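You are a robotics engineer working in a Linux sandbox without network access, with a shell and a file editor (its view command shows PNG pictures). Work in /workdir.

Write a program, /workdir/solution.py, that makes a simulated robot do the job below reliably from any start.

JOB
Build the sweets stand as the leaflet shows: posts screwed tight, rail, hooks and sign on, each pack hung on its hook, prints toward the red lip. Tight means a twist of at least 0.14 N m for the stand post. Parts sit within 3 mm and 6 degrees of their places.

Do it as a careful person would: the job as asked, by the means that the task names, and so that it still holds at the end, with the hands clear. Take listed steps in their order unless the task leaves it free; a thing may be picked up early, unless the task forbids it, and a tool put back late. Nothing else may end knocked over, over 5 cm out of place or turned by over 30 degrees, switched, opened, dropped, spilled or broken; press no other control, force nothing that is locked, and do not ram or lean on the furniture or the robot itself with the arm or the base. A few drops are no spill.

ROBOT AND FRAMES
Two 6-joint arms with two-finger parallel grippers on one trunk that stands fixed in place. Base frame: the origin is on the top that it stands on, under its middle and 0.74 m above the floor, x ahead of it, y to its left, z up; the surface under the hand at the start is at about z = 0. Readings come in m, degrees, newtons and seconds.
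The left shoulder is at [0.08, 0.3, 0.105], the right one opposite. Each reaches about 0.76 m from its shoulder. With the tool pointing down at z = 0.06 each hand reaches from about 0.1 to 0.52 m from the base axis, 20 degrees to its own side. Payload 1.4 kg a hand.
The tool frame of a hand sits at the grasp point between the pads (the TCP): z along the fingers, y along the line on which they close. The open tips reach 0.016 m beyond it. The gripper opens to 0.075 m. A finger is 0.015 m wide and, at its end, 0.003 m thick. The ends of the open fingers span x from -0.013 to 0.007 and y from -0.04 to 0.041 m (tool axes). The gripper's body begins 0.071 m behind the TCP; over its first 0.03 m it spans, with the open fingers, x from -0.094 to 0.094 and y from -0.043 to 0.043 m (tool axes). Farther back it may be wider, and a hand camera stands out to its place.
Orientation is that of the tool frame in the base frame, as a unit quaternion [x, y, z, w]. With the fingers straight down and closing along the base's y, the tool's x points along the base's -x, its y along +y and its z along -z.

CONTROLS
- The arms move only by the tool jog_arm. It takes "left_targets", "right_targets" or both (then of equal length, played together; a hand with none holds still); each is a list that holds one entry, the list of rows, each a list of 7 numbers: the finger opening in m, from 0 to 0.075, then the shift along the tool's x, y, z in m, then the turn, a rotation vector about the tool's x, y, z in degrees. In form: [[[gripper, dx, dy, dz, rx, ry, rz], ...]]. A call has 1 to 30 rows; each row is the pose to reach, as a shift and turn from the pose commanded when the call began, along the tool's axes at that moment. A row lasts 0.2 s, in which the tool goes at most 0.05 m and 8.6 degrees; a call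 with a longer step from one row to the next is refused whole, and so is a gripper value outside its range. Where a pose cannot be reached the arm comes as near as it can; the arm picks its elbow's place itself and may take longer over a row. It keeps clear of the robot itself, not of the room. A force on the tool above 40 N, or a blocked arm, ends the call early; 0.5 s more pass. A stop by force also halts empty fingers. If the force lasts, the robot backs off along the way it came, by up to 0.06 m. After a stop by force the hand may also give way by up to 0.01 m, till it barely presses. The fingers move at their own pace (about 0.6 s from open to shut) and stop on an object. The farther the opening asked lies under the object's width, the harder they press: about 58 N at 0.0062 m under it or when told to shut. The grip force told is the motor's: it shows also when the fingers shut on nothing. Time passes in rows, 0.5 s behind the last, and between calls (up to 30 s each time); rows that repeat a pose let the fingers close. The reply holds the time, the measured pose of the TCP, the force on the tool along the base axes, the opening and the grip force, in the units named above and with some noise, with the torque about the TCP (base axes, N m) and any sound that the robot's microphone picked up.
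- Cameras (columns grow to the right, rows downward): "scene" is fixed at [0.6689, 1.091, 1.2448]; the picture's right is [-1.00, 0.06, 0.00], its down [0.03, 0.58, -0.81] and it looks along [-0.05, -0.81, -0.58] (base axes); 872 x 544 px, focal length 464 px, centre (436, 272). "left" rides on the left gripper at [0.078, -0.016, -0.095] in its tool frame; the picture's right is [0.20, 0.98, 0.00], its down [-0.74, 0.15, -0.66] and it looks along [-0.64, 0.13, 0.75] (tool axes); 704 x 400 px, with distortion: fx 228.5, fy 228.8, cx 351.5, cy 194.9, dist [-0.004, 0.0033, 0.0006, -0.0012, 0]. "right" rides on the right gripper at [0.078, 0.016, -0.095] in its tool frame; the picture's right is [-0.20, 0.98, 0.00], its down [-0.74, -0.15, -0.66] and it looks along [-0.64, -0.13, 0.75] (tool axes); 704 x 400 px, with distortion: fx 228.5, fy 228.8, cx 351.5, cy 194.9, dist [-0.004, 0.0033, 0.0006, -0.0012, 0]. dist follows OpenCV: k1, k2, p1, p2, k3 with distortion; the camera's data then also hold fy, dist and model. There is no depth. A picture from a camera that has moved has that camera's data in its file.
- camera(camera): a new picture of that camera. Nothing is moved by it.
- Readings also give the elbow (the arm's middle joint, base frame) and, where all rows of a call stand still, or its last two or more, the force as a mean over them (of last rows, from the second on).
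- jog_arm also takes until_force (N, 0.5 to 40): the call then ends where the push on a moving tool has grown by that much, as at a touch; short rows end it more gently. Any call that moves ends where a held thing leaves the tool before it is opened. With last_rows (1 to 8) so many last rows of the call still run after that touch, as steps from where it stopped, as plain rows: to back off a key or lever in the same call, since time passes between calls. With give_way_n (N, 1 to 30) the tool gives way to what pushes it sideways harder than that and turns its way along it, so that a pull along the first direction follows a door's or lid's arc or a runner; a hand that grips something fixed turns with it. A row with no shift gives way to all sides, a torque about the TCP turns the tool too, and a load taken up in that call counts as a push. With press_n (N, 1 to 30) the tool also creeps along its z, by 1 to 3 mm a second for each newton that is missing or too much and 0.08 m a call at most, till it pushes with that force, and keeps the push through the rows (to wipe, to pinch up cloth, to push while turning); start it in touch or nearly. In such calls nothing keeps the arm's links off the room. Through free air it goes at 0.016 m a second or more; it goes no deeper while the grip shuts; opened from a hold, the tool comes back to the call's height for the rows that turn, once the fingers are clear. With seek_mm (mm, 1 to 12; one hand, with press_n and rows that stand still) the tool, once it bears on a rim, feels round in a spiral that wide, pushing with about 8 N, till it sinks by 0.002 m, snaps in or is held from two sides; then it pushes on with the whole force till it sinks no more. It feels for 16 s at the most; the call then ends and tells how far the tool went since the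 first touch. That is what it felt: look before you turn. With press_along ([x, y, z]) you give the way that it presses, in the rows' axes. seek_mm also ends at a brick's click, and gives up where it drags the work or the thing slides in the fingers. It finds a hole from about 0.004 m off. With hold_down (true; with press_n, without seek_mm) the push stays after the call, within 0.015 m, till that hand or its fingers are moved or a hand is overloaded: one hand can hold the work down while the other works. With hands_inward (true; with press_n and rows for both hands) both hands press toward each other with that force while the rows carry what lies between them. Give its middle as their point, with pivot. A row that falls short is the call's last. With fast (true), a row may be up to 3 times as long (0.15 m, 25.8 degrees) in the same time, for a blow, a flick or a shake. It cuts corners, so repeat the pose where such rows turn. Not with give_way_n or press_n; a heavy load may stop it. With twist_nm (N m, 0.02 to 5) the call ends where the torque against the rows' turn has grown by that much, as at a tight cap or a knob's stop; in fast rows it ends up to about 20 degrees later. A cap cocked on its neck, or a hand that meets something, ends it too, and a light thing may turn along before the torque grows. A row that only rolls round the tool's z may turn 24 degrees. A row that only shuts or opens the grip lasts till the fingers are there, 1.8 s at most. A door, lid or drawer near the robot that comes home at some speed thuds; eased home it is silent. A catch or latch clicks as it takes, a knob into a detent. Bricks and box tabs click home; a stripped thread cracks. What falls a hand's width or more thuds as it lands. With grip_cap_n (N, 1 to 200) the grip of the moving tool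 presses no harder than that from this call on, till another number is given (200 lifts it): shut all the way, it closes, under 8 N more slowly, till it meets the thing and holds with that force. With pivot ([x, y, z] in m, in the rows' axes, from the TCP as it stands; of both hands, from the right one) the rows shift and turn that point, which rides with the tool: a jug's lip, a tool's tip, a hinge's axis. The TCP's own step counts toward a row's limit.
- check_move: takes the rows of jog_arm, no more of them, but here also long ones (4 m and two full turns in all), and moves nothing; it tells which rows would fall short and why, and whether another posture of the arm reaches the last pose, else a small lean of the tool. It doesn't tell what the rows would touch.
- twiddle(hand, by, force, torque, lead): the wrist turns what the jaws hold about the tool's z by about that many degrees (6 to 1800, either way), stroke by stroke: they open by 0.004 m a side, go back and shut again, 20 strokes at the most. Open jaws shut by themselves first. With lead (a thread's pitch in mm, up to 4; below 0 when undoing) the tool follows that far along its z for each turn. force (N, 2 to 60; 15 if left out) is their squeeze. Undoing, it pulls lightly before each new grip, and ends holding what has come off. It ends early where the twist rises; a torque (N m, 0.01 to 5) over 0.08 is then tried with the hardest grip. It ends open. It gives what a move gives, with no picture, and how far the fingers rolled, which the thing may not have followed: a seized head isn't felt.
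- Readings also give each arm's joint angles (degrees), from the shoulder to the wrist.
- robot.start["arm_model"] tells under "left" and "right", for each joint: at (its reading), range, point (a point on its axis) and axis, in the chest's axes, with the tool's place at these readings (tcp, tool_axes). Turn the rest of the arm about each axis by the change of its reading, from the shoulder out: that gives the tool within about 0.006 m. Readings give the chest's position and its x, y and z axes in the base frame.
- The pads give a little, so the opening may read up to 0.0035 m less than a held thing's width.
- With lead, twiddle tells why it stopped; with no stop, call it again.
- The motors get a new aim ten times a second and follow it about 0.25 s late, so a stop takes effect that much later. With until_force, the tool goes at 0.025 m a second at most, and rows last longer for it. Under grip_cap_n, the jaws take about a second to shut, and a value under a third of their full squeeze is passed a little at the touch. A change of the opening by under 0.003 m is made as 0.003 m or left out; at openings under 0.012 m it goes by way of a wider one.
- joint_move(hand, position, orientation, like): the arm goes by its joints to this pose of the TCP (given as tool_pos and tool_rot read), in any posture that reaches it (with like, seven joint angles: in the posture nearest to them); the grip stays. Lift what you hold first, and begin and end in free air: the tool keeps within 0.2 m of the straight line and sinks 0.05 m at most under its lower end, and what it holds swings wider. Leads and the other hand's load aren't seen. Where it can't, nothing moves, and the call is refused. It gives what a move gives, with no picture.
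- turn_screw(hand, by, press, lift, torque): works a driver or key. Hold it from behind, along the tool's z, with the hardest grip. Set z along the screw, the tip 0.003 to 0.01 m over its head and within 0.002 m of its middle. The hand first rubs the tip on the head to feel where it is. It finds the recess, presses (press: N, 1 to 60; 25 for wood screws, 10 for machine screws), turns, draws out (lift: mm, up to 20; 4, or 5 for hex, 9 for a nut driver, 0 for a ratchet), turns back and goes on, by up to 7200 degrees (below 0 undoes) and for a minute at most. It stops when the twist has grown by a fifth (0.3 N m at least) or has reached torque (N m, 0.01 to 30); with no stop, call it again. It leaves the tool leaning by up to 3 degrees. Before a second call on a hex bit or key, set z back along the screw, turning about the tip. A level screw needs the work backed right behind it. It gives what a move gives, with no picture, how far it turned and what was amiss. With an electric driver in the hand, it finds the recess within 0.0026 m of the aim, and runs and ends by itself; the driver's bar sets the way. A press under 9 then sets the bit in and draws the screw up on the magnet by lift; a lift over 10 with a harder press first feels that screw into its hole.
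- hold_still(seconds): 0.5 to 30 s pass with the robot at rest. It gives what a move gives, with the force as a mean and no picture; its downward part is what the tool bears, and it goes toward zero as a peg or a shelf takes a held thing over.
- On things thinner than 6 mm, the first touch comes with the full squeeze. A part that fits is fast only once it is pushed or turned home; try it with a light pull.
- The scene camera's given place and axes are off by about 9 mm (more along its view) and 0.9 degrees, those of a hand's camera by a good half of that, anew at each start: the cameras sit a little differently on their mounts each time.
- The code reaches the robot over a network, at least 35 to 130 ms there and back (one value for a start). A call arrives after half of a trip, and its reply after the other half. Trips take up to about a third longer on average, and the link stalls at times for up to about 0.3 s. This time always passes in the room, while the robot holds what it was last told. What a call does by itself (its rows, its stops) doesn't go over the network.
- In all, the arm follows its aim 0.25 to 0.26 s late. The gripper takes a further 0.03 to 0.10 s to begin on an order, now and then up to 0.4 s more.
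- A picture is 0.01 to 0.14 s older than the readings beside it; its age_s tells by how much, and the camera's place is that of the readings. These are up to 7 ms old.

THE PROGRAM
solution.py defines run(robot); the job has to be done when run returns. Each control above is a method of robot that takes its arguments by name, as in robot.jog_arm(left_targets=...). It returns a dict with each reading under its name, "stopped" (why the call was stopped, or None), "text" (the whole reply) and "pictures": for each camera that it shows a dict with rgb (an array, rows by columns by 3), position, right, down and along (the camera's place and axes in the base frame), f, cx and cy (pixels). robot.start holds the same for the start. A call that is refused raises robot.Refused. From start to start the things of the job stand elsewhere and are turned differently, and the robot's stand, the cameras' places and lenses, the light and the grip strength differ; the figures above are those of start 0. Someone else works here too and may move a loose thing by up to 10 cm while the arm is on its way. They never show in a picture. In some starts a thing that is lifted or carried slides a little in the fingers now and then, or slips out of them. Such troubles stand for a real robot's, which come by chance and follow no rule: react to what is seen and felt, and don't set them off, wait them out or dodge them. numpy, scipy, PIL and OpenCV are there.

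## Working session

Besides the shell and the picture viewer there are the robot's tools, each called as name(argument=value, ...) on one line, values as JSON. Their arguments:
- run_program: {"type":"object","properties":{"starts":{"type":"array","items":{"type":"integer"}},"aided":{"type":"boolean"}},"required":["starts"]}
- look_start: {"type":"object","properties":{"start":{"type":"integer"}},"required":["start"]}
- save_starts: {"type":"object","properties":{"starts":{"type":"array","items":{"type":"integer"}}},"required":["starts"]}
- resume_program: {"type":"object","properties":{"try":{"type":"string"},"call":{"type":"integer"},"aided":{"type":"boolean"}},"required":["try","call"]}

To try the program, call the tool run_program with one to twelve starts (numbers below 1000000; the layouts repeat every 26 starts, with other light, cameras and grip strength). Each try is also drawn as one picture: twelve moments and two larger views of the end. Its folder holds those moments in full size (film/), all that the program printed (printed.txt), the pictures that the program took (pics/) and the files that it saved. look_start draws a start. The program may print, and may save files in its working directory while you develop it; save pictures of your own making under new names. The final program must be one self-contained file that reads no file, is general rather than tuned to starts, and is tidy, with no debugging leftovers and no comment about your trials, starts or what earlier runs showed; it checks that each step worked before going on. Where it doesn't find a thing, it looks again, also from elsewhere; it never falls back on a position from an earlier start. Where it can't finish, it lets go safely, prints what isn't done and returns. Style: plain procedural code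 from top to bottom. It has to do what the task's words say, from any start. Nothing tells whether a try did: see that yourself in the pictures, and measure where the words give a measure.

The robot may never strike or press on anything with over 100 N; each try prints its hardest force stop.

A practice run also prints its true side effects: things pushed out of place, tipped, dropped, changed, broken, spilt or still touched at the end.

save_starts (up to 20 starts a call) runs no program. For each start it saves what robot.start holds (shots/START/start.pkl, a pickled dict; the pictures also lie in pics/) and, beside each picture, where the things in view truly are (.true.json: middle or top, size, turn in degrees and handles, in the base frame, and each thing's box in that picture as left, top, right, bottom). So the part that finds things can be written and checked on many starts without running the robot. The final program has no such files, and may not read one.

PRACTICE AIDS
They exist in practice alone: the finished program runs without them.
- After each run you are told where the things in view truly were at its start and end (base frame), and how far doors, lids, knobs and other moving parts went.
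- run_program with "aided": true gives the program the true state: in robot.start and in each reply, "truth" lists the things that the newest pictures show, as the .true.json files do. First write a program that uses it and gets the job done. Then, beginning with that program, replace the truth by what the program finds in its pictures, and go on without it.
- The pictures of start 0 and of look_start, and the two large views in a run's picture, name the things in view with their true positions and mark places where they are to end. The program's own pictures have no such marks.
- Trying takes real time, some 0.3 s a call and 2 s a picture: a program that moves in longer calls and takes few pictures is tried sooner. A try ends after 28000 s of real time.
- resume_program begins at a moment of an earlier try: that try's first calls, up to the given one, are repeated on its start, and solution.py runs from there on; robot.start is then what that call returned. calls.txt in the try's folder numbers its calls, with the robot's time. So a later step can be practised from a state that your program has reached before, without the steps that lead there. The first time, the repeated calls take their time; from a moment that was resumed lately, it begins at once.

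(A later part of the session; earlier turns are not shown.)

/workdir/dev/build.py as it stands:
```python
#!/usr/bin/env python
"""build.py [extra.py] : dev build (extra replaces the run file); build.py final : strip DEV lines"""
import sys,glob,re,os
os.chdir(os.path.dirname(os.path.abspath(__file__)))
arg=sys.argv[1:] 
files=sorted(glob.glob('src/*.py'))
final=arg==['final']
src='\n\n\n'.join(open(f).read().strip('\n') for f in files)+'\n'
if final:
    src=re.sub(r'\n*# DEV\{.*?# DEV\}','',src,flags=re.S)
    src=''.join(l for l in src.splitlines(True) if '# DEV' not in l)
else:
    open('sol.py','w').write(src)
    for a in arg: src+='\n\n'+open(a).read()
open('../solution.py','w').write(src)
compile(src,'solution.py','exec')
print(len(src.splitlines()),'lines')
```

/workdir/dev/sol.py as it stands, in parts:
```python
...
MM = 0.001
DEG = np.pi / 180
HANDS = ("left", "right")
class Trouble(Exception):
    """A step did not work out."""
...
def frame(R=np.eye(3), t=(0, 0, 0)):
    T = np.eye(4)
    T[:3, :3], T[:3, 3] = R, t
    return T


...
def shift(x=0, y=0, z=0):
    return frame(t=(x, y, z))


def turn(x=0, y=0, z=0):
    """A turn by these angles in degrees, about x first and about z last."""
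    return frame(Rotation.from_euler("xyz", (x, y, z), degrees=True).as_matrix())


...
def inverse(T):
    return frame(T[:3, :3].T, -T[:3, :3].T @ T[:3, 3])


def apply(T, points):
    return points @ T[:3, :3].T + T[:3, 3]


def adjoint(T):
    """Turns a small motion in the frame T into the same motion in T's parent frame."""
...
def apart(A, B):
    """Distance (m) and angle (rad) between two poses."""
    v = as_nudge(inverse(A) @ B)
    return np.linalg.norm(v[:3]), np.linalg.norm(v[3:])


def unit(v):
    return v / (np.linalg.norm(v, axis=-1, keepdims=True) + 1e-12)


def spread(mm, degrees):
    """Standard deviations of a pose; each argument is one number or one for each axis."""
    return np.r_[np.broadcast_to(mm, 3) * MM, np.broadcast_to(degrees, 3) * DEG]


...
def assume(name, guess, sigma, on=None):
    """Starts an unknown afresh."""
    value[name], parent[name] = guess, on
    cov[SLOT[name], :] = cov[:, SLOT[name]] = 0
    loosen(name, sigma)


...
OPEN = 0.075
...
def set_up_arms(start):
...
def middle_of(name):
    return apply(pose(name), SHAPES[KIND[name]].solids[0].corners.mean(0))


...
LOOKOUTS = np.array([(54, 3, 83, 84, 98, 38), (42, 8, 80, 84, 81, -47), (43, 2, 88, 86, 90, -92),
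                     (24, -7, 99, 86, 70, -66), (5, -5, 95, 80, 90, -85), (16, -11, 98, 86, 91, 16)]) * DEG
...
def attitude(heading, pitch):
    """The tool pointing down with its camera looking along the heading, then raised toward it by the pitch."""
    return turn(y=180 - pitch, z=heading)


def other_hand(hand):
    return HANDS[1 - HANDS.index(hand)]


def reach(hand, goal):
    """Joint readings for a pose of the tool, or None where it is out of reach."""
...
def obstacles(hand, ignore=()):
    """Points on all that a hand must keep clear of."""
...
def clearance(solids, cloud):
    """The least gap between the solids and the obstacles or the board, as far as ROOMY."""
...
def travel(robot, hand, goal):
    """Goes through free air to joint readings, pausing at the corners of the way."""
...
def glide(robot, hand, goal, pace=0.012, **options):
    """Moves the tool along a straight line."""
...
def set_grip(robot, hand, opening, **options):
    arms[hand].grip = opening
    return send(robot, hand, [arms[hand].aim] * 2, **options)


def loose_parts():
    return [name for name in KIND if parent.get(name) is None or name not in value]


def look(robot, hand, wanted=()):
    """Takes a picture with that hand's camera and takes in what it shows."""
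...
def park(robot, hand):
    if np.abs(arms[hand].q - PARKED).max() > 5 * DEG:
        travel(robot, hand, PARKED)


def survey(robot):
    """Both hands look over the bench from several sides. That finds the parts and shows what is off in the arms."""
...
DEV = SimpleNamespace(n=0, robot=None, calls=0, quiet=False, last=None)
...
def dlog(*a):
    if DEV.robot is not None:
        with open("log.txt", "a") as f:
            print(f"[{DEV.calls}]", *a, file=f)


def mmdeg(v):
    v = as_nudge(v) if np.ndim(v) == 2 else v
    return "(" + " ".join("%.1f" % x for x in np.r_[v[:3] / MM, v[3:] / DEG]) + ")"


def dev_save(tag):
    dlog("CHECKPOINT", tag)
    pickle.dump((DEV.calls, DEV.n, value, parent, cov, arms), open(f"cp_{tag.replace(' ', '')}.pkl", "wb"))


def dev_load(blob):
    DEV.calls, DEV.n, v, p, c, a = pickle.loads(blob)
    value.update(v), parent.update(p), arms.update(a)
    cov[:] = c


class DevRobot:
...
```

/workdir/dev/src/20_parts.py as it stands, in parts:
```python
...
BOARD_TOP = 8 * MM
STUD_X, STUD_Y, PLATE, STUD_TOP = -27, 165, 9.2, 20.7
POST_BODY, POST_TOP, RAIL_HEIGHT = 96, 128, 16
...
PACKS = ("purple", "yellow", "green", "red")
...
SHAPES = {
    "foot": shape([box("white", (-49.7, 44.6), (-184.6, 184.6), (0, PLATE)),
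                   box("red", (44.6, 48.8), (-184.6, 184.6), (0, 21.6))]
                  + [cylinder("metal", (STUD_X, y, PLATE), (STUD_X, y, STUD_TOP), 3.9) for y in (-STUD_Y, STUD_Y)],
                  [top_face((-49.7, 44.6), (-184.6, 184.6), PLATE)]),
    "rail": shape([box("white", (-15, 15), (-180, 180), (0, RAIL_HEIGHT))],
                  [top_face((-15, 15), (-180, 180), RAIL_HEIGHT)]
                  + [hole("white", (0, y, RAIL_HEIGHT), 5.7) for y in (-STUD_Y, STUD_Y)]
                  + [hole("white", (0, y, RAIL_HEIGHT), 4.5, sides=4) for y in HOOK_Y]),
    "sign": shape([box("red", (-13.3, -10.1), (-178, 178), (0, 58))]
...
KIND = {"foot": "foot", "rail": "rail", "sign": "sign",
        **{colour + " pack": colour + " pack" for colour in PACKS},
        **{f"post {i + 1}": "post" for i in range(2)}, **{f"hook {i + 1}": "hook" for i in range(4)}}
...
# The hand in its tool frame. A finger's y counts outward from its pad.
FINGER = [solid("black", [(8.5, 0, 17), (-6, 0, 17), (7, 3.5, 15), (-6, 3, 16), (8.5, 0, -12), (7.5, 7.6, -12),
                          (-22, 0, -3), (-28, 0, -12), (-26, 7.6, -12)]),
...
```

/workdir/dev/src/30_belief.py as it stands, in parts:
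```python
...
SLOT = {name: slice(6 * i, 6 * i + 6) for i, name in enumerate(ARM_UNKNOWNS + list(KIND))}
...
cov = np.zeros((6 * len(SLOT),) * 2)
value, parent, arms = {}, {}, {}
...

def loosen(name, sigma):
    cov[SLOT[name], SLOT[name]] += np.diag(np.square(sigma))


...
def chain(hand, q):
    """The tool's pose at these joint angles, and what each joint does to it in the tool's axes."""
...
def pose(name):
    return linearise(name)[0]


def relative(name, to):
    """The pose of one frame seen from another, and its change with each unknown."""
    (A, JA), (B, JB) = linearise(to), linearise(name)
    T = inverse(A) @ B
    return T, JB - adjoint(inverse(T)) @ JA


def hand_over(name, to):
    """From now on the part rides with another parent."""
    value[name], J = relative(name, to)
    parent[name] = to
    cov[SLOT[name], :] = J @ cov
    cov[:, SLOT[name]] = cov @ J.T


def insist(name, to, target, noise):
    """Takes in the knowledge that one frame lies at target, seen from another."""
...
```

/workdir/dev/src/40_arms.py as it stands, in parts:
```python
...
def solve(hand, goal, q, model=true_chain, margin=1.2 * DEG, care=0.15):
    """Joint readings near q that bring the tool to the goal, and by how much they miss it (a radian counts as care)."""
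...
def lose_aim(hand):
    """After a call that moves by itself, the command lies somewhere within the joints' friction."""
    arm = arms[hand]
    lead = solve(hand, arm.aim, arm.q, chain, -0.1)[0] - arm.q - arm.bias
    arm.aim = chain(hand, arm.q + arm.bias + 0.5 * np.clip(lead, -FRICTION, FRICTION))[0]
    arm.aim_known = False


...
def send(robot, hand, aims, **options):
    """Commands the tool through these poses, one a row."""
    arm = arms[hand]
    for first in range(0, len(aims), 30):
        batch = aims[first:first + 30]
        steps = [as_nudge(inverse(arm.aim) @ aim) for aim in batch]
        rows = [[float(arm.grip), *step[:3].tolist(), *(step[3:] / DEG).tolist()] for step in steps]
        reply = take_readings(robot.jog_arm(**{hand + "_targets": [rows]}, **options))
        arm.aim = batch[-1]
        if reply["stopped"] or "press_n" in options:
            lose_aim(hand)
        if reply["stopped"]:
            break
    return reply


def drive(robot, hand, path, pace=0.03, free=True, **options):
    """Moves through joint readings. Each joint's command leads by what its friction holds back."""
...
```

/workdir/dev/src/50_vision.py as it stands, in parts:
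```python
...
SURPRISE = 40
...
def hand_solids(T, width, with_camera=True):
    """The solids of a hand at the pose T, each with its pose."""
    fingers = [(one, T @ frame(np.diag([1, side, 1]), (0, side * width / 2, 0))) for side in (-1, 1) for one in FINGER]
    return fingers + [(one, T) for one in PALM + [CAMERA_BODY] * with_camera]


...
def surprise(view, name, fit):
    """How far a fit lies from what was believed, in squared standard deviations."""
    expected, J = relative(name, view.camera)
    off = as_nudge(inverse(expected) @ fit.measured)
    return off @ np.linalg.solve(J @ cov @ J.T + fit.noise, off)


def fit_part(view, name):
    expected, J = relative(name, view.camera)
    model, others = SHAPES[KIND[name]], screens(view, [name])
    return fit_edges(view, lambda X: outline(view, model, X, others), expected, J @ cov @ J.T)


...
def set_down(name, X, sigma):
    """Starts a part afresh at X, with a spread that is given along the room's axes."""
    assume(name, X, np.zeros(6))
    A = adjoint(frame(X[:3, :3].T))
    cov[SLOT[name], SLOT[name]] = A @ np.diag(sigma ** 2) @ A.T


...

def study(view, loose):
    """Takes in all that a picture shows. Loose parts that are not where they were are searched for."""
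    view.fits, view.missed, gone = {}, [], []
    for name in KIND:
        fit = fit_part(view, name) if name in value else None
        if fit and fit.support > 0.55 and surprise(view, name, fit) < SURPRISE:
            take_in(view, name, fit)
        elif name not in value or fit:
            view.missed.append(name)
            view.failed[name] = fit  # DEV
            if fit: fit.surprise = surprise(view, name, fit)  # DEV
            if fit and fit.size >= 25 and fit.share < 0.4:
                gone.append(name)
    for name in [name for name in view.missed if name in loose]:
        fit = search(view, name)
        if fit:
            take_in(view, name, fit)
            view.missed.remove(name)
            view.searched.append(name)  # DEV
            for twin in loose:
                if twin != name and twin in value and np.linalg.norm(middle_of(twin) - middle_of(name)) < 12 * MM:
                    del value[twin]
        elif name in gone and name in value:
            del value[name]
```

```bash
cd /workdir/dev
python - <<'E'
def edit(p,pairs):
    s=open(p).read()
    for a,b in pairs:
        assert a in s,a; s=s.replace(a,b)
    open(p,'w').write(s)
edit('src/20_parts.py',[('-27, 165, 9.2, 20.7','-27, 165, 10, 22'),('(-184.6, 184.6), (0, PLATE))','(-184.6, 184.6), (0, 9.2))'),('(STUD_X, y, PLATE), (STUD_X, y, STUD_TOP), 3.9','(STUD_X, y, 9.2), (STUD_X, y, 20.7), 3.9'),('(-184.6, 184.6), PLATE)','(-184.6, 184.6), 9.2)'),
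('(-180, 180), (0, RAIL_HEIGHT))','(-180, 180), (0, 15.6))'),('(-180, 180), RAIL_HEIGHT)','(-180, 180), 15.6)'),('(0, y, RAIL_HEIGHT), 5.7','(0, y, 15.6), 5.7'),('(0, y, RAIL_HEIGHT), 4.5','(0, y, 15.6), 4.5')])
edit('src/30_belief.py',[('''def loosen(name, sigma):
    cov[SLOT[name], SLOT[name]] += np.diag(np.square(sigma))
''','''def turned_spread(sigma, axes):
    """The covariance of a spread that is given along other axes."""
    A = adjoint(axes)
    return A @ np.diag(np.square(sigma)) @ A.T


def loosen(name, sigma, axes=np.eye(4)):
    cov[SLOT[name], SLOT[name]] += turned_spread(sigma, axes)
''')])
edit('src/40_arms.py',[('''        if reply["stopped"] or "press_n" in options:
            lose_aim(hand)
''','''        if "commanded pose is now the measured one" in reply["text"]:
            arm.aim = chain(hand, arm.q)[0]
        elif reply["stopped"] or "press_n" in options:
            lose_aim(hand)
''')])
edit('src/50_vision.py',[('''    A = adjoint(frame(X[:3, :3].T))
    cov[SLOT[name], SLOT[name]] = A @ np.diag(sigma ** 2) @ A.T
''','''    loosen(name, sigma, frame(X[:3, :3].T))
'''),
('''def study(view, loose):''','''def let_slide(name, mm, degrees):
    """A held part may slide between the pads and turn about the line on which they close."""
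    loosen(name, spread((mm, mm / 10, mm), (degrees / 10, degrees, degrees / 10)), inverse(value[name]) @ PINCH)


def agrees(view, name, fit):
    return fit is not None and fit.support > 0.55 and surprise(view, name, fit) < SURPRISE


def study(view, loose):'''),
('''        if fit and fit.support > 0.55 and surprise(view, name, fit) < SURPRISE:
''','''        if name == arms[view.hand].holds and not agrees(view, name, fit):
            let_slide(name, 4, 6)
            fit = fit_part(view, name)
        if agrees(view, name, fit):
'''),('elif name in gone and name in value:','elif name in gone and name in value and name != "foot":')])
edit('src/20_parts.py',[('FINGER = [','TIP, PINCH = shift(1.25 * MM, 0, 16 * MM), shift(z=8 * MM)\nFINGER = [')])
E
cat > src/70_handling.py <<'E'
# ---------------------------------------------------------------- taking and placing

HOVER = 30 * MM
LEANING = [attitude(heading, pitch) for pitch in (10, 16, 20, 23, 26, 30) for heading in (-90, 90)]


def handling(tips, attitudes, width, opening, squeeze=200):
    """How a kind of part is held: where the fingertips go (mm) and how the tool may stand, in the part's frame."""
    grasps = [shift(*np.multiply(tip, MM)) @ way @ inverse(TIP) for way in attitudes for tip in tips]
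    return SimpleNamespace(grasps=grasps, width=width * MM, opening=opening * MM, squeeze=squeeze)


HANDLING = {"post": handling([(0, 0, 72)], [attitude(heading, 0) for heading in range(0, 360, 30)], 26, 48),
            "rail": handling([(0, 0, 6)], LEANING, 30, 48),
            "hook": handling([(0, 0, 11.5)], LEANING, 18, 30),
            "sign": handling([(-11.7, 0, 34)], LEANING, 3, 22),
            **{colour + " pack": handling([(0, 18, 72)], LEANING, 2, 20, 20) for colour in PACKS}}


def ease(hand, goal, opening, cloud, lift):
    """From 0 to 1: how much room the joints and the hand have at a pose and above it. Below 0 if it won't do."""
    arm, least = arms[hand], 1
    for T in (goal, shift(z=lift) @ goal):
        q = reach(hand, T)
        if q is None:
            return -1
        least = min(least, np.minimum(q - arm.low, arm.high - q).min() / (4 * DEG))
    solids = hand_solids(goal, opening)
    return min(least, clearance(solids, cloud) / (2 * MM))


def choose_grasp(name, places, hands, lift):
    """The hand, grasp and place that leave the most room both where the part is and where it goes."""
    how, best = HANDLING[KIND[name]], (0,)
    for hand in hands:
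        cloud = obstacles(hand, [name])
        for grasp in how.grasps:
            here = ease(hand, pose(name) @ grasp, how.opening, cloud, HOVER)
            for place in places if here > 0 else ():
                there = pose("foot") @ place @ grasp
                merit = min(here, ease(hand, there, how.opening, cloud, lift))
                merit *= 1 - 0.2 * awkwardness(hand, pose(name) @ grasp) - 0.2 * awkwardness(hand, there)
                if merit > best[0]:
                    best = merit, hand, grasp, place
    if len(best) == 1:
        raise Trouble(f"no hand can bring the {name} to its place")
    return best[1:]


def awkwardness(hand, T):
    """From 0 to about 1: how far the tool stands from the shoulder, leans, and looks away from the bench's middle."""
    outward = T[:3, 3] - apply(arms[hand].chest, arms[hand].points[0])
    inward = unit(np.array([0.3, 0, T[2, 3]]) - T[:3, 3])
    return np.linalg.norm(outward[:2]) + (1 + T[2, 2]) + 0.1 * (1 + T[:3, 0] @ inward)


def find(robot, name, hands=HANDS):
    """Looks from one lookout after another until the part shows."""
    for hand in hands:
        for q in LOOKOUTS:
            travel(robot, hand, q)
            if name in look(robot, hand, [name]).fits:
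                return park(robot, hand)
        park(robot, hand)
    raise Trouble(f"the {name} is nowhere to be seen")


def still_there(robot, hand, name):
    """Looks whether a loose part lies where the hand is heading for."""
    aimed = pose(name)
    loosen(name, spread((1, 1, 0), (0, 0, 1.5)), frame(aimed[:3, :3].T))
    if name not in look(robot, hand, [name]).fits:
        return False
    distance, angle = apart(aimed, pose(name))
    return distance < 6 * MM and angle < 8 * DEG


def settle(robot, hand, goal, within=0.7 * MM):
    for _ in range(6):
        glide(robot, hand, goal)
        if np.linalg.norm(apply(pose(hand), TIP[:3, 3]) - apply(goal, TIP[:3, 3])) < within:
            break


def pick(robot, hand, name, grasp):
    """Takes a part. Returns False, with the hand clear, if it has been moved or was missed."""
    arm, how = arms[hand], HANDLING[KIND[name]]
    set_grip(robot, hand, how.opening)
    depth = SHAPES[KIND[name]].corners[:, 2].max() - apply(grasp, TIP[:3, 3])[2]
    above = solve(hand, shift(z=depth + 15 * MM) @ pose(name) @ grasp, reach(hand, pose(name) @ grasp))[0]
    travel(robot, hand, above)
    if not still_there(robot, hand, name):
        return False
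    settle(robot, hand, shift(z=depth + 3 * MM) @ pose(name) @ grasp, 1.5 * MM)
    if still_there(robot, hand, name):
        glide(robot, hand, shift(z=2 * MM) @ pose(name) @ grasp)
        if still_there(robot, hand, name):
            settle(robot, hand, pose(name) @ grasp)
            dlog("grasp off", mmdeg(inverse(pose(name) @ grasp) @ pose(hand)))  # DEV
            set_grip(robot, hand, 0, grip_cap_n=how.squeeze)
            dlog("width", arm.width)  # DEV
            if how.width - 4 * MM < arm.width < how.width + 2 * MM:
                take_hold(hand, name, grasp)
                return True
            set_grip(robot, hand, how.opening)
    drive(robot, hand, [above])
    return False


def take_hold(hand, name, grasp):
    """The pads centre the part between them and turn it flat to them."""
    hand_over(name, hand)
    arms[hand].holds = name
    axes = grasp @ PINCH
    loosen(name, spread((0.4, 1.5, 0.3), (1.5, 0.5, 1.5)), axes)
    insist(name, hand, inverse(grasp), turned_spread(spread((50, 0.3, 50), (0.5, 50, 0.5)), axes))


def watch(robot, hand):
    """Looks at what the hand holds and at the stand."""
    name = arms[hand].holds
    let_slide(name, 0.3, 0.3)
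    view = look(robot, hand, ["foot"])
    if name not in view.fits:
        raise Trouble(f"the {name} is not in the hand as it should be")
    return view


def tool_for(name, place):
    """Where the tool has to be for the part that it holds to lie at a place of the stand."""
    return pose("foot") @ place @ inverse(value[name])


def offsets(name, place, points):
    """How far these points of the part (mm) lie from where they belong, in the stand's axes."""
    points = np.multiply(points, MM)
    return apply(relative(name, "foot")[0], points) - apply(place, points)


def line_up(robot, hand, place, points, within, along=2):
    """Brings the held part to a place until a picture shows its points in line with it."""
    name = arms[hand].holds

    def in_line():
        off = np.abs(offsets(name, place, points))
        dlog("off", (offsets(name, place, points) / MM).round(1).tolist(), mmdeg(inverse(place) @ relative(name, "foot")[0]))  # DEV
        return off[:, along].max() < 2 * MM and np.linalg.norm(np.delete(off, along, 1), axis=1).max() < within

    for _ in range(4):
        for _ in range(5):
            glide(robot, hand, tool_for(name, place))
            if in_line():
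                break
        watch(robot, hand)
        if in_line():
            return


def lower(robot, hand, place, heights, points):
    """Lowers the held part toward a place step by step, and tells how high it has stayed."""
    name = arms[hand].holds
    for height in heights:
        glide(robot, hand, tool_for(name, shift(z=height * MM) @ place), pace=0.004, free=False)
        reached = offsets(name, place, points)[:, 2].mean() / MM
        dlog("lower", height, (offsets(name, place, points) / MM).round(1).tolist(), arms[hand].force)  # DEV
        if reached > height + 3:
            break
    return reached


def let_go(robot, hand):
    """Opens the fingers. From now on the part rides with the stand."""
    arm = arms[hand]
    name, arm.holds = arm.holds, None
    hand_over(name, "foot")
    loosen(name, spread(1.5, 1.5))
    set_grip(robot, hand, HANDLING[KIND[name]].opening)


def rise(robot, hand, by):
    """Lifts the hand straight up as far as it can, and lets it lean for the rest."""
    way, start = [arms[hand].q], pose(hand)
    for height in np.linspace(0, by, int(by / 0.01) + 2)[1:]:
        way.append(solve(hand, shift(z=height) @ start @ PINCH @ inverse(PINCH), way[-1], care=0.05)[0])
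    return drive(robot, hand, way[1:], pace=0.008, free=False)
E
cat > src/80_job.py <<'E'
# ---------------------------------------------------------------- the steps of the leaflet

RAIL_AT = shift(STUD_X * MM, 0, (PLATE + POST_BODY) * MM)
ON_RAIL = shift(z=RAIL_HEIGHT * MM) @ RAIL_AT
ENDS = [(0, STUD_Y, 0), (0, -STUD_Y, 0)]


def fetch(robot, name, places, lift, hands=HANDS):
    """Takes a part and carries it over its place. Returns the hand and the place."""
    for _ in range(6):
        if name not in value:
            find(robot, name, hands)
        hand, grasp, place = choose_grasp(name, places, hands, lift)
        dlog("FETCH", name, hand, mmdeg(grasp), "pitch %.0f" % (np.arccos(-grasp[2, 2]) / DEG))  # DEV
        if other_hand(hand) in hands:
            park(robot, other_hand(hand))
        if pick(robot, hand, name, grasp):
            rise(robot, hand, HOVER)
            watch(robot, hand)
            dlog("held", mmdeg(grasp @ value[name]))  # DEV
            goal = tool_for(name, shift(z=lift) @ place)
            travel(robot, hand, solve(hand, goal, reach(hand, pose("foot") @ place @ grasp))[0])
            watch(robot, hand)
            return hand, place
    raise Trouble(f"the {name} could not be taken")


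def hold_foot(robot, hand, side):
    """Presses the foot down, well away from the stud on that side."""
    cloud, spots = obstacles(hand, ["foot"]), []
    for y in (-110, -80, -50):
        for heading in range(0, 360, 30):
            spot = pose("foot") @ shift(0, side * y * MM, PLATE * MM) @ attitude(heading, 0) @ inverse(TIP)
            if ease(hand, shift(z=3 * MM) @ spot, 0, cloud, HOVER) > 0.9:
                spots.append((min(clearance(hand_solids(shift(z=HOVER) @ spot, 0), cloud), 0.015) - 0.02 * awkwardness(hand, spot), spot))
    if not spots:
        raise Trouble("there is no room to hold the foot down")
    spot = max(spots, key=lambda found: found[0])[1]
    set_grip(robot, hand, 0, grip_cap_n=200)
    travel(robot, hand, reach(hand, shift(z=HOVER) @ spot))
    look(robot, hand, ["foot"])
    glide(robot, hand, shift(z=2 * MM) @ spot)
    send(robot, hand, [arms[hand].aim] * 8, press_n=12, hold_down=True)


def roll(robot, hand, axis, start, end, **options):
    """Turns the tool about an upright axis from one heading to another."""
    q, way = arms[hand].q, []
    for heading in np.linspace(start, end, int(abs(end - start) / 6.5) + 2)[1:]:
        q = solve(hand, axis @ attitude(heading, 0), q)[0]
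        way.append(q)
    return drive(robot, hand, way, **options)


def heading_of(hand):
    x, y = -(inverse(pose("foot")) @ pose(hand))[:2, 0]
    return np.arctan2(y, x) / DEG


def screw_tight(robot, hand, place):
    """Turns the held post stroke by stroke until it has stopped the wrist twice in a row."""
    name = arms[hand].holds
    height = relative(hand, "foot")[0][2, 3] - place[2, 3]
    axis = pose("foot") @ shift(*place[:3, 3]) @ shift(z=height - MM)
    now = heading_of(hand)
    free = [now + by for by in range(-180, 181, 10) if ease(hand, axis @ attitude(now + by, 0), 0, np.zeros((0, 3)), 0) > 0.5]
    dlog("free", now, free)  # DEV
    return


def fit_post(robot, name, side):
    places = [shift(STUD_X * MM, side * STUD_Y * MM, PLATE * MM) @ turn(z=angle) for angle in range(0, 360, 30)]
    hand = choose_grasp(name, places, HANDS, 25 * MM)[0]
    holder = other_hand(hand)
    hold_foot(robot, holder, side)
    hand, place = fetch(robot, name, places, 25 * MM, [hand])
    line_up(robot, hand, shift(z=(STUD_TOP - PLATE + 3) * MM) @ place, [(0, 0, 0)], 0.7 * MM)
    if lower(robot, hand, place, (8, 5, 2), [(0, 0, 0)]) > 7.5:
        raise Trouble(f"the {name} did not go onto its stud")
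    screw_tight(robot, hand, place)
E
echo
```

```text
(no output)
```

```bash
cd /workdir/dev; python - <<'E'
def edit(p,pairs):
    s=open(p).read()
    for a,b in pairs:
        assert a in s,a; s=s.replace(a,b)
    open(p,'w').write(s)
edit('src/70_handling.py',[('shift(z=height) @ start @ PINCH @ inverse(PINCH)','shift(z=height) @ start')])
E
cat > src/80_job.py <<'E'
# ---------------------------------------------------------------- the steps of the leaflet

RAIL_AT = shift(STUD_X * MM, 0, (PLATE + POST_BODY) * MM)
ON_RAIL = shift(z=RAIL_HEIGHT * MM) @ RAIL_AT
ENDS = [(0, STUD_Y, 0), (0, -STUD_Y, 0)]
TIGHT = 0.2


def fetch(robot, name, hand, grasp, place, lift):
    """Takes a part and carries it over its place."""
    dlog("FETCH", name, hand, mmdeg(grasp), "pitch %.0f" % (np.arccos(-grasp[2, 2]) / DEG))  # DEV
    if not pick(robot, hand, name, grasp):
        raise Trouble(f"the {name} was not where the hand reached for it")
    rise(robot, hand, HOVER)
    watch(robot, hand)
    dlog("held", mmdeg(grasp @ value[name]))  # DEV
    goal = tool_for(name, shift(z=lift) @ place)
    travel(robot, hand, solve(hand, goal, reach(hand, pose("foot") @ place @ grasp))[0])
    watch(robot, hand)


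def sits(robot, hand, name, place, play):
    """Looks whether a part sits at its place. If it does, it is known to be there to within its play."""
    assume(name, place, spread(1.5, 1.5), on="foot")
    if name not in look(robot, hand, ["foot"]).fits:
        return False
    distance, angle = apart(value[name], place)
    dlog("SITS", name, mmdeg(inverse(place) @ value[name]))  # DEV
    if distance > 2 * MM or angle > 4 * DEG:
        return False
    insist(name, "foot", place, np.diag(play ** 2))
    return True


def hold_foot(robot, hand, side):
    """Presses the foot down, well away from the stud on that side."""
    cloud, best = obstacles(hand, ["foot"]), (-np.inf, None)
    for y in (-110, -80, -50):
        for heading in range(0, 360, 30):
            spot = pose("foot") @ shift(0, side * y * MM, PLATE * MM) @ attitude(heading, 0) @ inverse(TIP)
            if ease(hand, shift(z=3 * MM) @ spot, 0, cloud, HOVER) > 0.9:
                room = min(clearance(hand_solids(shift(z=HOVER) @ spot, 0), cloud), 0.015)
                best = max(best, (room - 0.02 * awkwardness(hand, spot), spot), key=lambda found: found[0])
    spot = best[1]
    if spot is None:
        raise Trouble("there is no room to hold the foot down")
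    set_grip(robot, hand, 0, grip_cap_n=200)
    travel(robot, hand, reach(hand, shift(z=HOVER) @ spot))
    look(robot, hand, ["foot"])
    glide(robot, hand, shift(z=2 * MM) @ spot)
    send(robot, hand, [arms[hand].aim] * 8, press_n=12, hold_down=True)


def wrist_stroke(hand, axis):
    """Joint readings for the longest clockwise turn, up to half a turn, that the tool can make about an upright axis."""
    arm, cloud = arms[hand], obstacles(hand, KIND)
    x, y = -(inverse(axis) @ pose(hand))[:2, 0]
    heading, sides = np.arctan2(y, x) / DEG, []
    for step in (6.5, -6.5):
        q, side = arm.q, []
        for i in range(1, 28):
            goal = axis @ attitude(heading + i * step, 0)
            q, miss = solve(hand, goal, q, margin=2.5 * DEG)
            if miss > 0.2 * MM or clearance(hand_solids(goal, OPEN), cloud) < 15 * MM:
                break
            side.append(q)
        sides.append(side)
    back = sides[0][:max(14, 27 - len(sides[1]))][::-1]
    return back, ([solve(hand, axis @ attitude(heading, 0), arm.q)[0]] + sides[1])[:28 - len(back)]


def screw_tight(robot, hand, name, place):
    """Turns the held post stroke by stroke, until it has stopped the wrist twice in a row."""
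    axis = pose("foot") @ shift(*place[:2, 3], relative(hand, "foot")[0][2, 3] - MM)
    back, ahead = wrist_stroke(hand, axis)
    stroke, at, stops = back + ahead, len(back), 0
    if len(stroke) < 8:
        raise Trouble("there is no room to turn the " + name)
    for _ in range(2500 // int(6.5 * len(stroke))):
        reply = drive(robot, hand, stroke[at:], free=False, twist_nm=TIGHT)
        begun, at = at, np.linalg.norm(np.array(stroke) - arms[hand].q, axis=1).argmin()
        stopped = "torque" in (reply["stopped"] or "")
        dlog("stroke", begun, at, len(stroke), stopped, arms[hand].width)  # DEV
        stops = stopped * (1 + stops * (at - begun < 5))
        if stops == 2:
            return
        set_grip(robot, hand, HANDLING["post"].opening)
        drive(robot, hand, stroke[at::-1])
        at = 0
        set_grip(robot, hand, 0)
    raise Trouble(f"the {name} does not get tight")


def fit_post(robot, name, side):
    stud = shift(STUD_X * MM, side * STUD_Y * MM, PLATE * MM)
    hand, grasp, place = choose_grasp(name, [stud @ turn(z=angle) for angle in range(0, 360, 30)], HANDS, 25 * MM)
    holder = other_hand(hand)
    park(robot, hand)
    hold_foot(robot, holder, side)
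    fetch(robot, name, hand, grasp, place, 25 * MM)
    line_up(robot, hand, shift(z=(STUD_TOP - PLATE + 3) * MM) @ place, [(0, 0, 0)], 0.7 * MM)
    if lower(robot, hand, place, (8, 5, 2), [(0, 0, 0)]) > 7.5:
        raise Trouble(f"the {name} did not go onto its stud")
    screw_tight(robot, hand, name, place)
    let_go(robot, hand)
    rise(robot, holder, HOVER)
    rise(robot, hand, 2 * HOVER)
    return sits(robot, hand, name, stud, spread(0.2, 0.2))


def fit_rail(robot, name):
    hand, grasp, place = choose_grasp(name, [RAIL_AT, RAIL_AT @ turn(z=180)], HANDS, 45 * MM)
    park(robot, other_hand(hand))
    fetch(robot, name, hand, grasp, place, 45 * MM)
    line_up(robot, hand, shift(z=36 * MM) @ place, ENDS, 1 * MM)
    dev_save("overrail")  # DEV
    lower(robot, hand, place, (30, 27, 24, 20, 16, 12, 8, 4, 0, -3), ENDS)
    watch(robot, hand)
    let_go(robot, hand)
    rise(robot, hand, HOVER)
    return sits(robot, hand, name, place, spread((0.5, 0.5, 0.2), (0.1, 0.3, 0.15)))


def run(robot):
    robot = DevRobot(robot)  # DEV
    set_up_arms(robot.start)
    survey(robot)
    for side in (1, -1):
        stud = apply(pose("foot"), np.array([STUD_X, side * STUD_Y, 0]) * MM)
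        name = min((name for name in loose_parts() if KIND[name] == "post"), key=lambda name: np.linalg.norm(middle_of(name) - stud))
        print(name, fit_post(robot, name, side))
        dev_save(f"post{side}")  # DEV
    print(fit_rail(robot, "rail"))
    dev_save("rail")  # DEV
E
./build.py
```

```text
1378 lines
```

run_program(starts=[1], aided=true)

```text
start 1: the program ran to its end; ended at 287 s after 179 calls; force stops 0; side effects: none; picture: runs/019_start1/film.png
truly, at the start (base frame, m): hook rail middle [0.325, -0.034, 0.016], turned 89.0 degrees; header sign middle [0.4, -0.034, 0.037], turned 91.0 degrees; display hook middle [0.362, 0.211, 0.028], turned 90.0 degrees; haw flakes pack middle [0.27, -0.279, 0.056], turned 94.0 degrees; display hook middle [0.362, 0.266, 0.028], turned 90.0 degrees; mint drops pack middle [0.355, -0.369, 0.056], turned 87.0 degrees; display hook middle [0.277, 0.211, 0.028], turned 90.0 degrees; ginger candy pack middle [0.27, -0.369, 0.056], turned 92.0 degrees; display hook middle [0.277, 0.266, 0.028], turned 90.0 degrees; plum candy pack middle [0.355, -0.279, 0.056], turned 85.0 degrees; stand post middle [0.17, -0.279, 0.072], turned 90.0 degrees; stand post middle [0.17, 0.211, 0.072], turned 90.0 degrees; hook block middle [0.293, 0.238, 0.017], turned 90.0 degrees; spice box middle [0.355, 0.517, 0.035], turned 87.0 degrees; sesame paste jar middle [0.235, 0.52, 0.033], turned 94.0 degrees; sweets stand board middle [0.285, -0.034, 0.004], turned 90.0 degrees
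truly, at the end (base frame, m): hook rail middle [0.196, -0.035, 0.125], turned 90.0 degrees; header sign middle [0.399, -0.034, 0.037], turned 91.0 degrees; display hook middle [0.362, 0.211, 0.028], turned 90.0 degrees; haw flakes pack middle [0.27, -0.279, 0.056], turned 94.0 degrees; display hook middle [0.362, 0.266, 0.028], turned 90.0 degrees; mint drops pack middle [0.355, -0.369, 0.056], turned 87.0 degrees; display hook middle [0.277, 0.211, 0.028], turned 90.0 degrees; ginger candy pack middle [0.27, -0.369, 0.056], turned 92.0 degrees; display hook middle [0.277, 0.266, 0.028], turned 90.0 degrees; plum candy pack middle [0.355, -0.279, 0.056], turned 85.0 degrees; stand post middle [0.195, -0.2, 0.086], turned 54.0 degrees; stand post middle [0.197, 0.13, 0.084], turned -85.0 degrees; stand foot middle [0.223, -0.035, 0.019], turned 90.0 degrees; sweets stand board middle [0.285, -0.034, 0.004], turned 90.0 degrees; hook block middle [0.292, 0.238, 0.017], turned 90.0 degrees; sweets stand leaflet middle [-0.162, 0.189, 0.145], turned 96.0 degrees
post 1 True
post 2 True
False
```

```bash
cd /workdir/runs/019_start1; tail -n +13 log.txt | sed -e 's/"[a-z]* joints allow[^]]*\]//' -e 's/ho[1-4]:[0-9./]* //g' | cut -c1-170
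```

```text
[31] jog_arm {'grip_cap_n': 200} None {'time': 49.5, }
[33] o13 r fot:0.98/0 ral:1.00/0 sin:0.96/1 pur:0.82/1 red:1.00/3 po1:0.89/1 |
[35] jog_arm {'press_n': 12, 'hold_down': True} None {'time': 57.2, }
[35] FETCH post 1 left (-0.6 -1.1 88.0 155.9 90.0 -0.0) pitch 0
[38] o14 l fot:0.86/3 ral:0.71/0 sin:0.92/2 po1:0.76/1 |
[41] o15 l fot:0.86/1 ral:0.99/1 sin:0.95/1 po1:0.76/0 |
[43] o16 l fot:0.91/4 ral:1.00/2 sin:0.92/1 po1:0.82/1 |
[47] grasp off (-0.2 0.1 -0.3 -0.0 0.0 -0.2)
[48] jog_arm {'grip_cap_n': 200} None {'time': 72.9, }
[48] width 0.0246
[50] o17 l fot:0.67/3 ral:1.00/2 sin:0.96/3 po1:0.81/0 |
[50] held (-0.3 -0.1 0.4 -0.1 0.3 -0.0)
[52] o18 l fot:0.92/4 ral:0.98/0 sin:0.76/0 po1:0.81/0 po2:1.00/1 |
[53] off [[0.3, -0.3, 0.4]] (-0.1 -0.4 0.4 -0.0 0.4 0.0)
[54] o19 l fot:0.95/3 ral:1.00/1 sin:0.77/1 po1:0.88/0 po2:1.00/2 |
[54] off [[0.6, -0.2, 0.5]] (0.2 -0.6 0.5 0.1 0.3 0.0)
[55] lower 8 [[0.1, 0.1, 8.5]] [0.7 0.7 0.7]
[56] lower 5 [[0.5, -0.4, 3.3]] [-1.   1.5 -0.9]
[57] lower 2 [[0.6, -1.0, 3.1]] [0.4 0.3 2.5]
[58] jog_arm {'twist_nm': 0.2} stopped in row 12 (left hand): the torque grew by the amount asked; the commanded pose is now the measured one {'time': 86.7, , 'stopped in
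[58] stroke 14 23 28 True 0.0246
[62] jog_arm {'twist_nm': 0.2} None {'time': 104.1, }
[62] stroke 0 27 28 False 0.0246
[66] jog_arm {'twist_nm': 0.2} None {'time': 124.3, }
[66] stroke 0 27 28 False 0.0246
[70] jog_arm {'twist_nm': 0.2} stopped in row 22 (left hand): the torque grew by the amount asked; the commanded pose is now the measured one {'time': 140.7, , 'stopped i
[70] stroke 0 20 28 True 0.0246
[74] jog_arm {'twist_nm': 0.2} stopped in row 4 (left hand): the torque grew by the amount asked; the commanded pose is now the measured one {'time': 149.2, , 'stopped in
[74] stroke 0 1 28 True 0.0246
[78] o20 l fot:1.00/3 ral:0.96/2 sin:1.00/0 po1:0.84/0 |
[78] SITS post 1 (0.6 0.5 -0.3 -0.3 0.3 -0.1)
[78] CHECKPOINT post1
[81] jog_arm {'grip_cap_n': 200} None {'time': 163.2, }
[83] o21 l fot:0.85/5 ral:1.00/1 sin:1.00/0 po1:0.75/20 |
[85] jog_arm {'press_n': 12, 'hold_down': True} None {'time': 171.9, }
[85] FETCH post 2 right (1.1 0.6 88.0 -46.6 173.9 0.0) pitch 0
[88] o22 r fot:0.97/3 ral:0.81/1 sin:0.86/3 yel:0.92/3 gre:1.00/0 red:0.93/0 po1:1.00/5 po2:0.83/1 |
[95] o23 r fot:0.96/0 ral:0.84/0 sin:0.86/1 yel:0.96/2 gre:0.98/0 red:0.94/1 po1:1.00/6 po2:0.93/1 |
[97] o24 r fot:0.96/0 ral:0.85/1 sin:0.93/0 yel:0.77/1 gre:0.94/1 red:0.84/0 po1:1.00/7 po2:0.91/0 |
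[100] grasp off (-0.1 0.3 0.0 0.0 0.2 0.1)
[101] jog_arm {'grip_cap_n': 200} None {'time': 190.6, }
[101] width 0.0248
[103] o25 r fot:0.92/9 ral:0.88/1 sin:1.00/0 yel:0.91/2 gre:0.96/1 red:1.00/0 po1:1.00/4 po2:0.90/3 |
[103] held (0.4 -0.7 0.1 -0.4 -0.2 0.0)
[105] o26 r fot:0.95/4 ral:0.99/0 sin:1.00/1 pur:0.94/4 yel:1.00/4 gre:0.95/1 red:0.89/1 po1:1.00/4 po2:0.88/1 |
[106] off [[-1.0, 0.5, -0.8]] (-0.6 0.9 -0.8 0.1 0.1 -0.1)
[107] off [[-0.9, -0.7, -0.1]] (-1.2 -0.1 -0.1 -0.0 0.2 -0.1)
[108] off [[-0.3, 0.2, 0.1]] (-0.2 0.4 0.1 -0.0 -0.0 0.1)
[109] o27 r fot:0.92/2 ral:1.00/1 sin:0.95/6 pur:0.91/0 yel:1.00/3 gre:0.95/0 red:0.90/0 po1:1.00/2 po2:0.86/0 |
[109] off [[-0.2, 0.8, -0.2]] (0.2 0.8 -0.2 -0.0 0.0 0.2)
[110] off [[-0.0, 0.2, -0.1]] (0.1 0.2 -0.1 -0.0 0.0 -0.1)
[111] o28 r fot:0.80/6 ral:0.89/4 sin:0.68/7 pur:0.92/10 yel:0.86/7 gre:0.93/6 red:0.86/1 po1:1.00/3 po2:0.86/0 |
[111] off [[-0.2, 0.7, -0.2]] (0.2 0.7 -0.2 -0.1 0.1 0.1)
[112] lower 8 [[0.7, 0.0, 8.6]] [ 0.9  1.4 -0.3]
[113] lower 5 [[0.1, -0.0, 4.0]] [-0.8 -0.8  0.4]
[114] lower 2 [[1.4, 1.6, 3.0]] [3.3 2.  1.1]
[115] jog_arm {'twist_nm': 0.2} stopped in row 11 (right hand): the torque grew by the amount asked; the commanded pose is now the measured one {'time': 207.1, , 'stopped
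[115] stroke 14 23 28 True 0.0246
[119] jog_arm {'twist_nm': 0.2} stopped in row 4 (right hand): the torque grew by the amount asked; the commanded pose is now the measured one {'time': 216.3, , 'stopped 
[119] stroke 0 1 28 True 0.0246
[123] o29 r fot:0.97/2 ral:1.00/1 sin:1.00/0 po1:1.00/3 po2:0.92/0 |
[123] SITS post 2 (0.1 0.7 0.3 -0.7 -0.3 -0.0)
[123] CHECKPOINT post-1
[124] FETCH rail left (-0.0 1.5 22.0 122.0 122.0 -10.7) pitch 10
[128] o30 l ral:1.00/3 sin:0.94/3 pur:0.88/1 | fot:0.54/7 po2:0.41/5
[131] o31 l fot:0.60/3 ral:0.99/3 sin:0.90/2 pur:1.00/0 | po2:0.49/3
[133] o32 l fot:0.59/5 ral:1.00/0 sin:0.98/6 pur:0.91/2 | po2:0.25/5
[136] grasp off (0.4 0.1 0.3 -0.1 -0.1 -0.1)
[137] jog_arm {'grip_cap_n': 200} None {'time': 244.2, }
[137] width 0.0297
[139] o33 l ral:0.97/4 sin:1.00/8 pur:0.75/3 | fot:0.52/8 po2:0.33/7
[139] held (-0.2 0.2 1.2 0.1 -0.1 0.0)
[141] o34 l fot:0.64/16 ral:0.96/0 sin:1.00/2 | yel:0.00/0 red:0.52/0
[142] off [[6.0, -0.1, -2.0], [18.5, 0.1, -2.8]] (12.2 -0.0 -2.4 0.2 -1.8 2.2)
[143] off [[5.0, -0.1, -2.0], [18.1, 0.2, -2.7]] (11.6 0.1 -2.3 0.2 -1.8 2.3)
[144] off [[5.0, -0.0, -1.5], [17.5, 0.2, -2.7]] (11.2 0.1 -2.1 0.2 -1.7 2.2)
[145] off [[4.5, 0.6, -2.1], [16.6, 0.9, -2.7]] (10.6 0.7 -2.4 0.2 -1.9 2.1)
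[146] off [[4.1, 0.3, -2.2], [16.2, 0.6, -2.9]] (10.2 0.4 -2.5 0.2 -1.9 2.1)
[147] o35 l fot:1.00/11 ral:0.84/2 sin:1.00/4 | yel:0.00/0 red:0.38/0
[147] off [[4.8, 0.5, -1.8], [18.5, 0.8, -3.4]] (11.7 0.7 -2.6 0.3 -2.0 2.4)
[148] off [[3.1, 0.3, 1.3], [12.5, 0.4, 0.1]] (7.8 0.3 0.7 0.2 -1.5 1.6)
[149] off [[-10.6, -0.7, -1.8], [-35.2, 0.2, -3.9]] (-22.9 -0.2 -2.8 0.5 3.7 -4.3)
[150] off [[-5.7, 0.4, -0.2], [-24.2, 1.0, -4.0]] (-15.0 0.7 -2.1 0.7 2.5 -3.2)
[151] off [[-4.3, -0.7, -1.1], [-19.3, -0.3, -0.7]] (-11.8 -0.5 -0.9 -0.0 2.2 -2.6)
[152] off [[-4.4, -0.6, -1.1], [-19.0, -0.3, -1.7]] (-11.7 -0.4 -1.4 0.1 2.2 -2.5)
[153] o36 l fot:1.00/3 ral:0.84/6 pur:0.75/10 | sin:0.32/10
[153] off [[-5.1, -1.3, -1.3], [-20.9, -0.9, -1.6]] (-13.0 -1.1 -1.4 0.1 2.2 -2.8)
[154] off [[-4.5, -1.4, -0.7], [-19.8, -1.0, -1.0]] (-12.2 -1.2 -0.8 0.1 2.1 -2.7)
[155] off [[-1.2, 1.4, 1.0], [-3.0, 1.4, 2.0]] (-2.1 1.4 1.5 -0.2 0.2 -0.3)
[156] off [[-1.3, 0.7, 0.1], [0.8, 0.7, 0.2]] (-0.3 0.7 0.1 -0.0 -0.1 0.4)
[157] off [[-1.7, 1.3, 0.4], [-1.1, 1.4, -1.9]] (-1.4 1.3 -0.7 0.4 0.2 0.1)
[158] off [[-0.6, 0.0, -0.6], [0.6, 0.0, -0.5]] (0.0 0.0 -0.6 -0.0 0.1 0.2)
[159] o37 l fot:0.98/3 ral:0.83/0 sin:1.00/9 pur:1.00/0 yel:0.63/1 | red:0.26/1
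[159] off [[-0.2, -0.6, -1.6], [0.9, -0.6, -1.0]] (0.4 -0.6 -1.3 -0.1 0.2 0.2)
[160] off [[-1.2, 0.8, 0.8], [-1.1, 0.8, -1.0]] (-1.2 0.8 -0.1 0.3 0.2 0.0)
[161] off [[0.5, 1.1, 0.4], [-0.2, 1.1, -0.9]] (0.1 1.1 -0.2 0.2 0.1 -0.1)
[162] off [[-1.4, 0.1, 0.3], [-0.1, 0.1, -0.0]] (-0.8 0.1 0.2 0.1 0.0 0.2)
[163] off [[0.7, 0.8, -0.0], [0.1, 0.8, -0.4]] (0.4 0.8 -0.2 0.1 0.1 -0.1)
[164] off [[-0.4, 0.4, 0.5], [-0.9, 0.4, -0.4]] (-0.6 0.4 0.1 0.1 0.1 -0.1)
[165] o38 l fot:1.00/6 ral:0.80/1 sin:1.00/2 pur:0.82/0 yel:0.69/0 | red:0.26/0
[165] off [[0.1, 0.2, 0.1], [0.4, 0.2, -0.4]] (0.3 0.2 -0.1 0.1 0.1 0.1)
[165] CHECKPOINT overrail
[166] lower 30 [[0.3, -1.0, 30.1], [-1.3, -1.0, 31.5]] [ 2.7 -4.3 -1.2]
[167] lower 27 [[1.3, -0.3, 28.1], [0.7, -0.3, 29.4]] [ 1.5 -3.9 -2.2]
[168] lower 24 [[0.6, -0.6, 24.1], [-0.9, -0.6, 25.0]] [ 1.1 -3.5 -2.6]
[169] lower 20 [[0.9, -0.5, 20.8], [0.1, -0.5, 21.8]] [ 1.7 -3.4 -2.3]
[170] lower 16 [[0.6, -0.6, 16.4], [-0.6, -0.6, 16.4]] [ 2.5 -4.  -2.4]
[171] lower 12 [[0.5, -0.3, 11.5], [-0.3, -0.3, 11.0]] [ 1.8 -3.3 -1.5]
[172] lower 8 [[0.8, -0.6, 7.9], [0.1, -0.6, 7.9]] [ 0.8 -3.7 -2.4]
[173] lower 4 [[0.9, -0.4, 4.0], [-0.3, -0.4, 4.1]] [ 1.5 -4.2 -2. ]
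[174] lower 0 [[0.6, -1.5, 1.3], [-0.6, -1.5, 3.7]] [ 2.5 -4.2 -1.2]
[175] lower -3 [[0.5, -1.2, -0.0], [1.2, -1.2, 4.4]] [-0.1  0.3 -0.9]
[176] o39 l fot:0.98/2 ral:0.92/1 sin:0.78/8 yel:0.82/4 | red:0.25/4
[179] o40 l fot:1.00/5 ral:0.92/3 sin:1.00/3 yel:0.65/0 red:0.79/2 |
[179] SITS rail (0.4 -1.3 2.1 -0.3 -0.3 -0.3)
[179] CHECKPOINT rail
```

```bash
cd /workdir/runs/019_start1; cat > /workdir/dev/mont.py <<'E'
#!/usr/bin/env python
"""mont.py run n1 n2 ... : montage of overlays -> v/a.png ; env Z=1 gives centre crops"""
import cv2,numpy as np,sys,glob,os
d=glob.glob('/workdir/runs/'+sys.argv[1])[0];I=[]
for i in sys.argv[2:]:
    im=cv2.imread(f'{d}/o{int(i):03d}.jpg')
    im=im[250:650,352:1056] if os.environ.get('Z') else cv2.resize(im,(704,400),interpolation=cv2.INTER_AREA)
    im=np.ascontiguousarray(im);cv2.putText(im,i,(5,20),0,.7,(0,255,255),2);I.append(im)
if len(I)%2:I.append(I[0]*0)
cv2.imwrite('/workdir/v/a.png',np.vstack([np.hstack(I[i:i+2]) for i in range(0,len(I),2)]))
E
chmod +x /workdir/dev/mont.py; /workdir/dev/mont.py 019_start1 28 29 33 34 35 38; sed -n 136,146p calls.txt
```

```text
136 243.0 s jog_arm
137 244.2 s jog_arm
138 245.8 s jog_arm
139 245.8 s camera
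140 251.9 s jog_arm
141 251.9 s camera
142 253.2 s jog_arm
143 254.2 s jog_arm
144 255.2 s jog_arm
145 256.1 s jog_arm
146 257.1 s jog_arm
```

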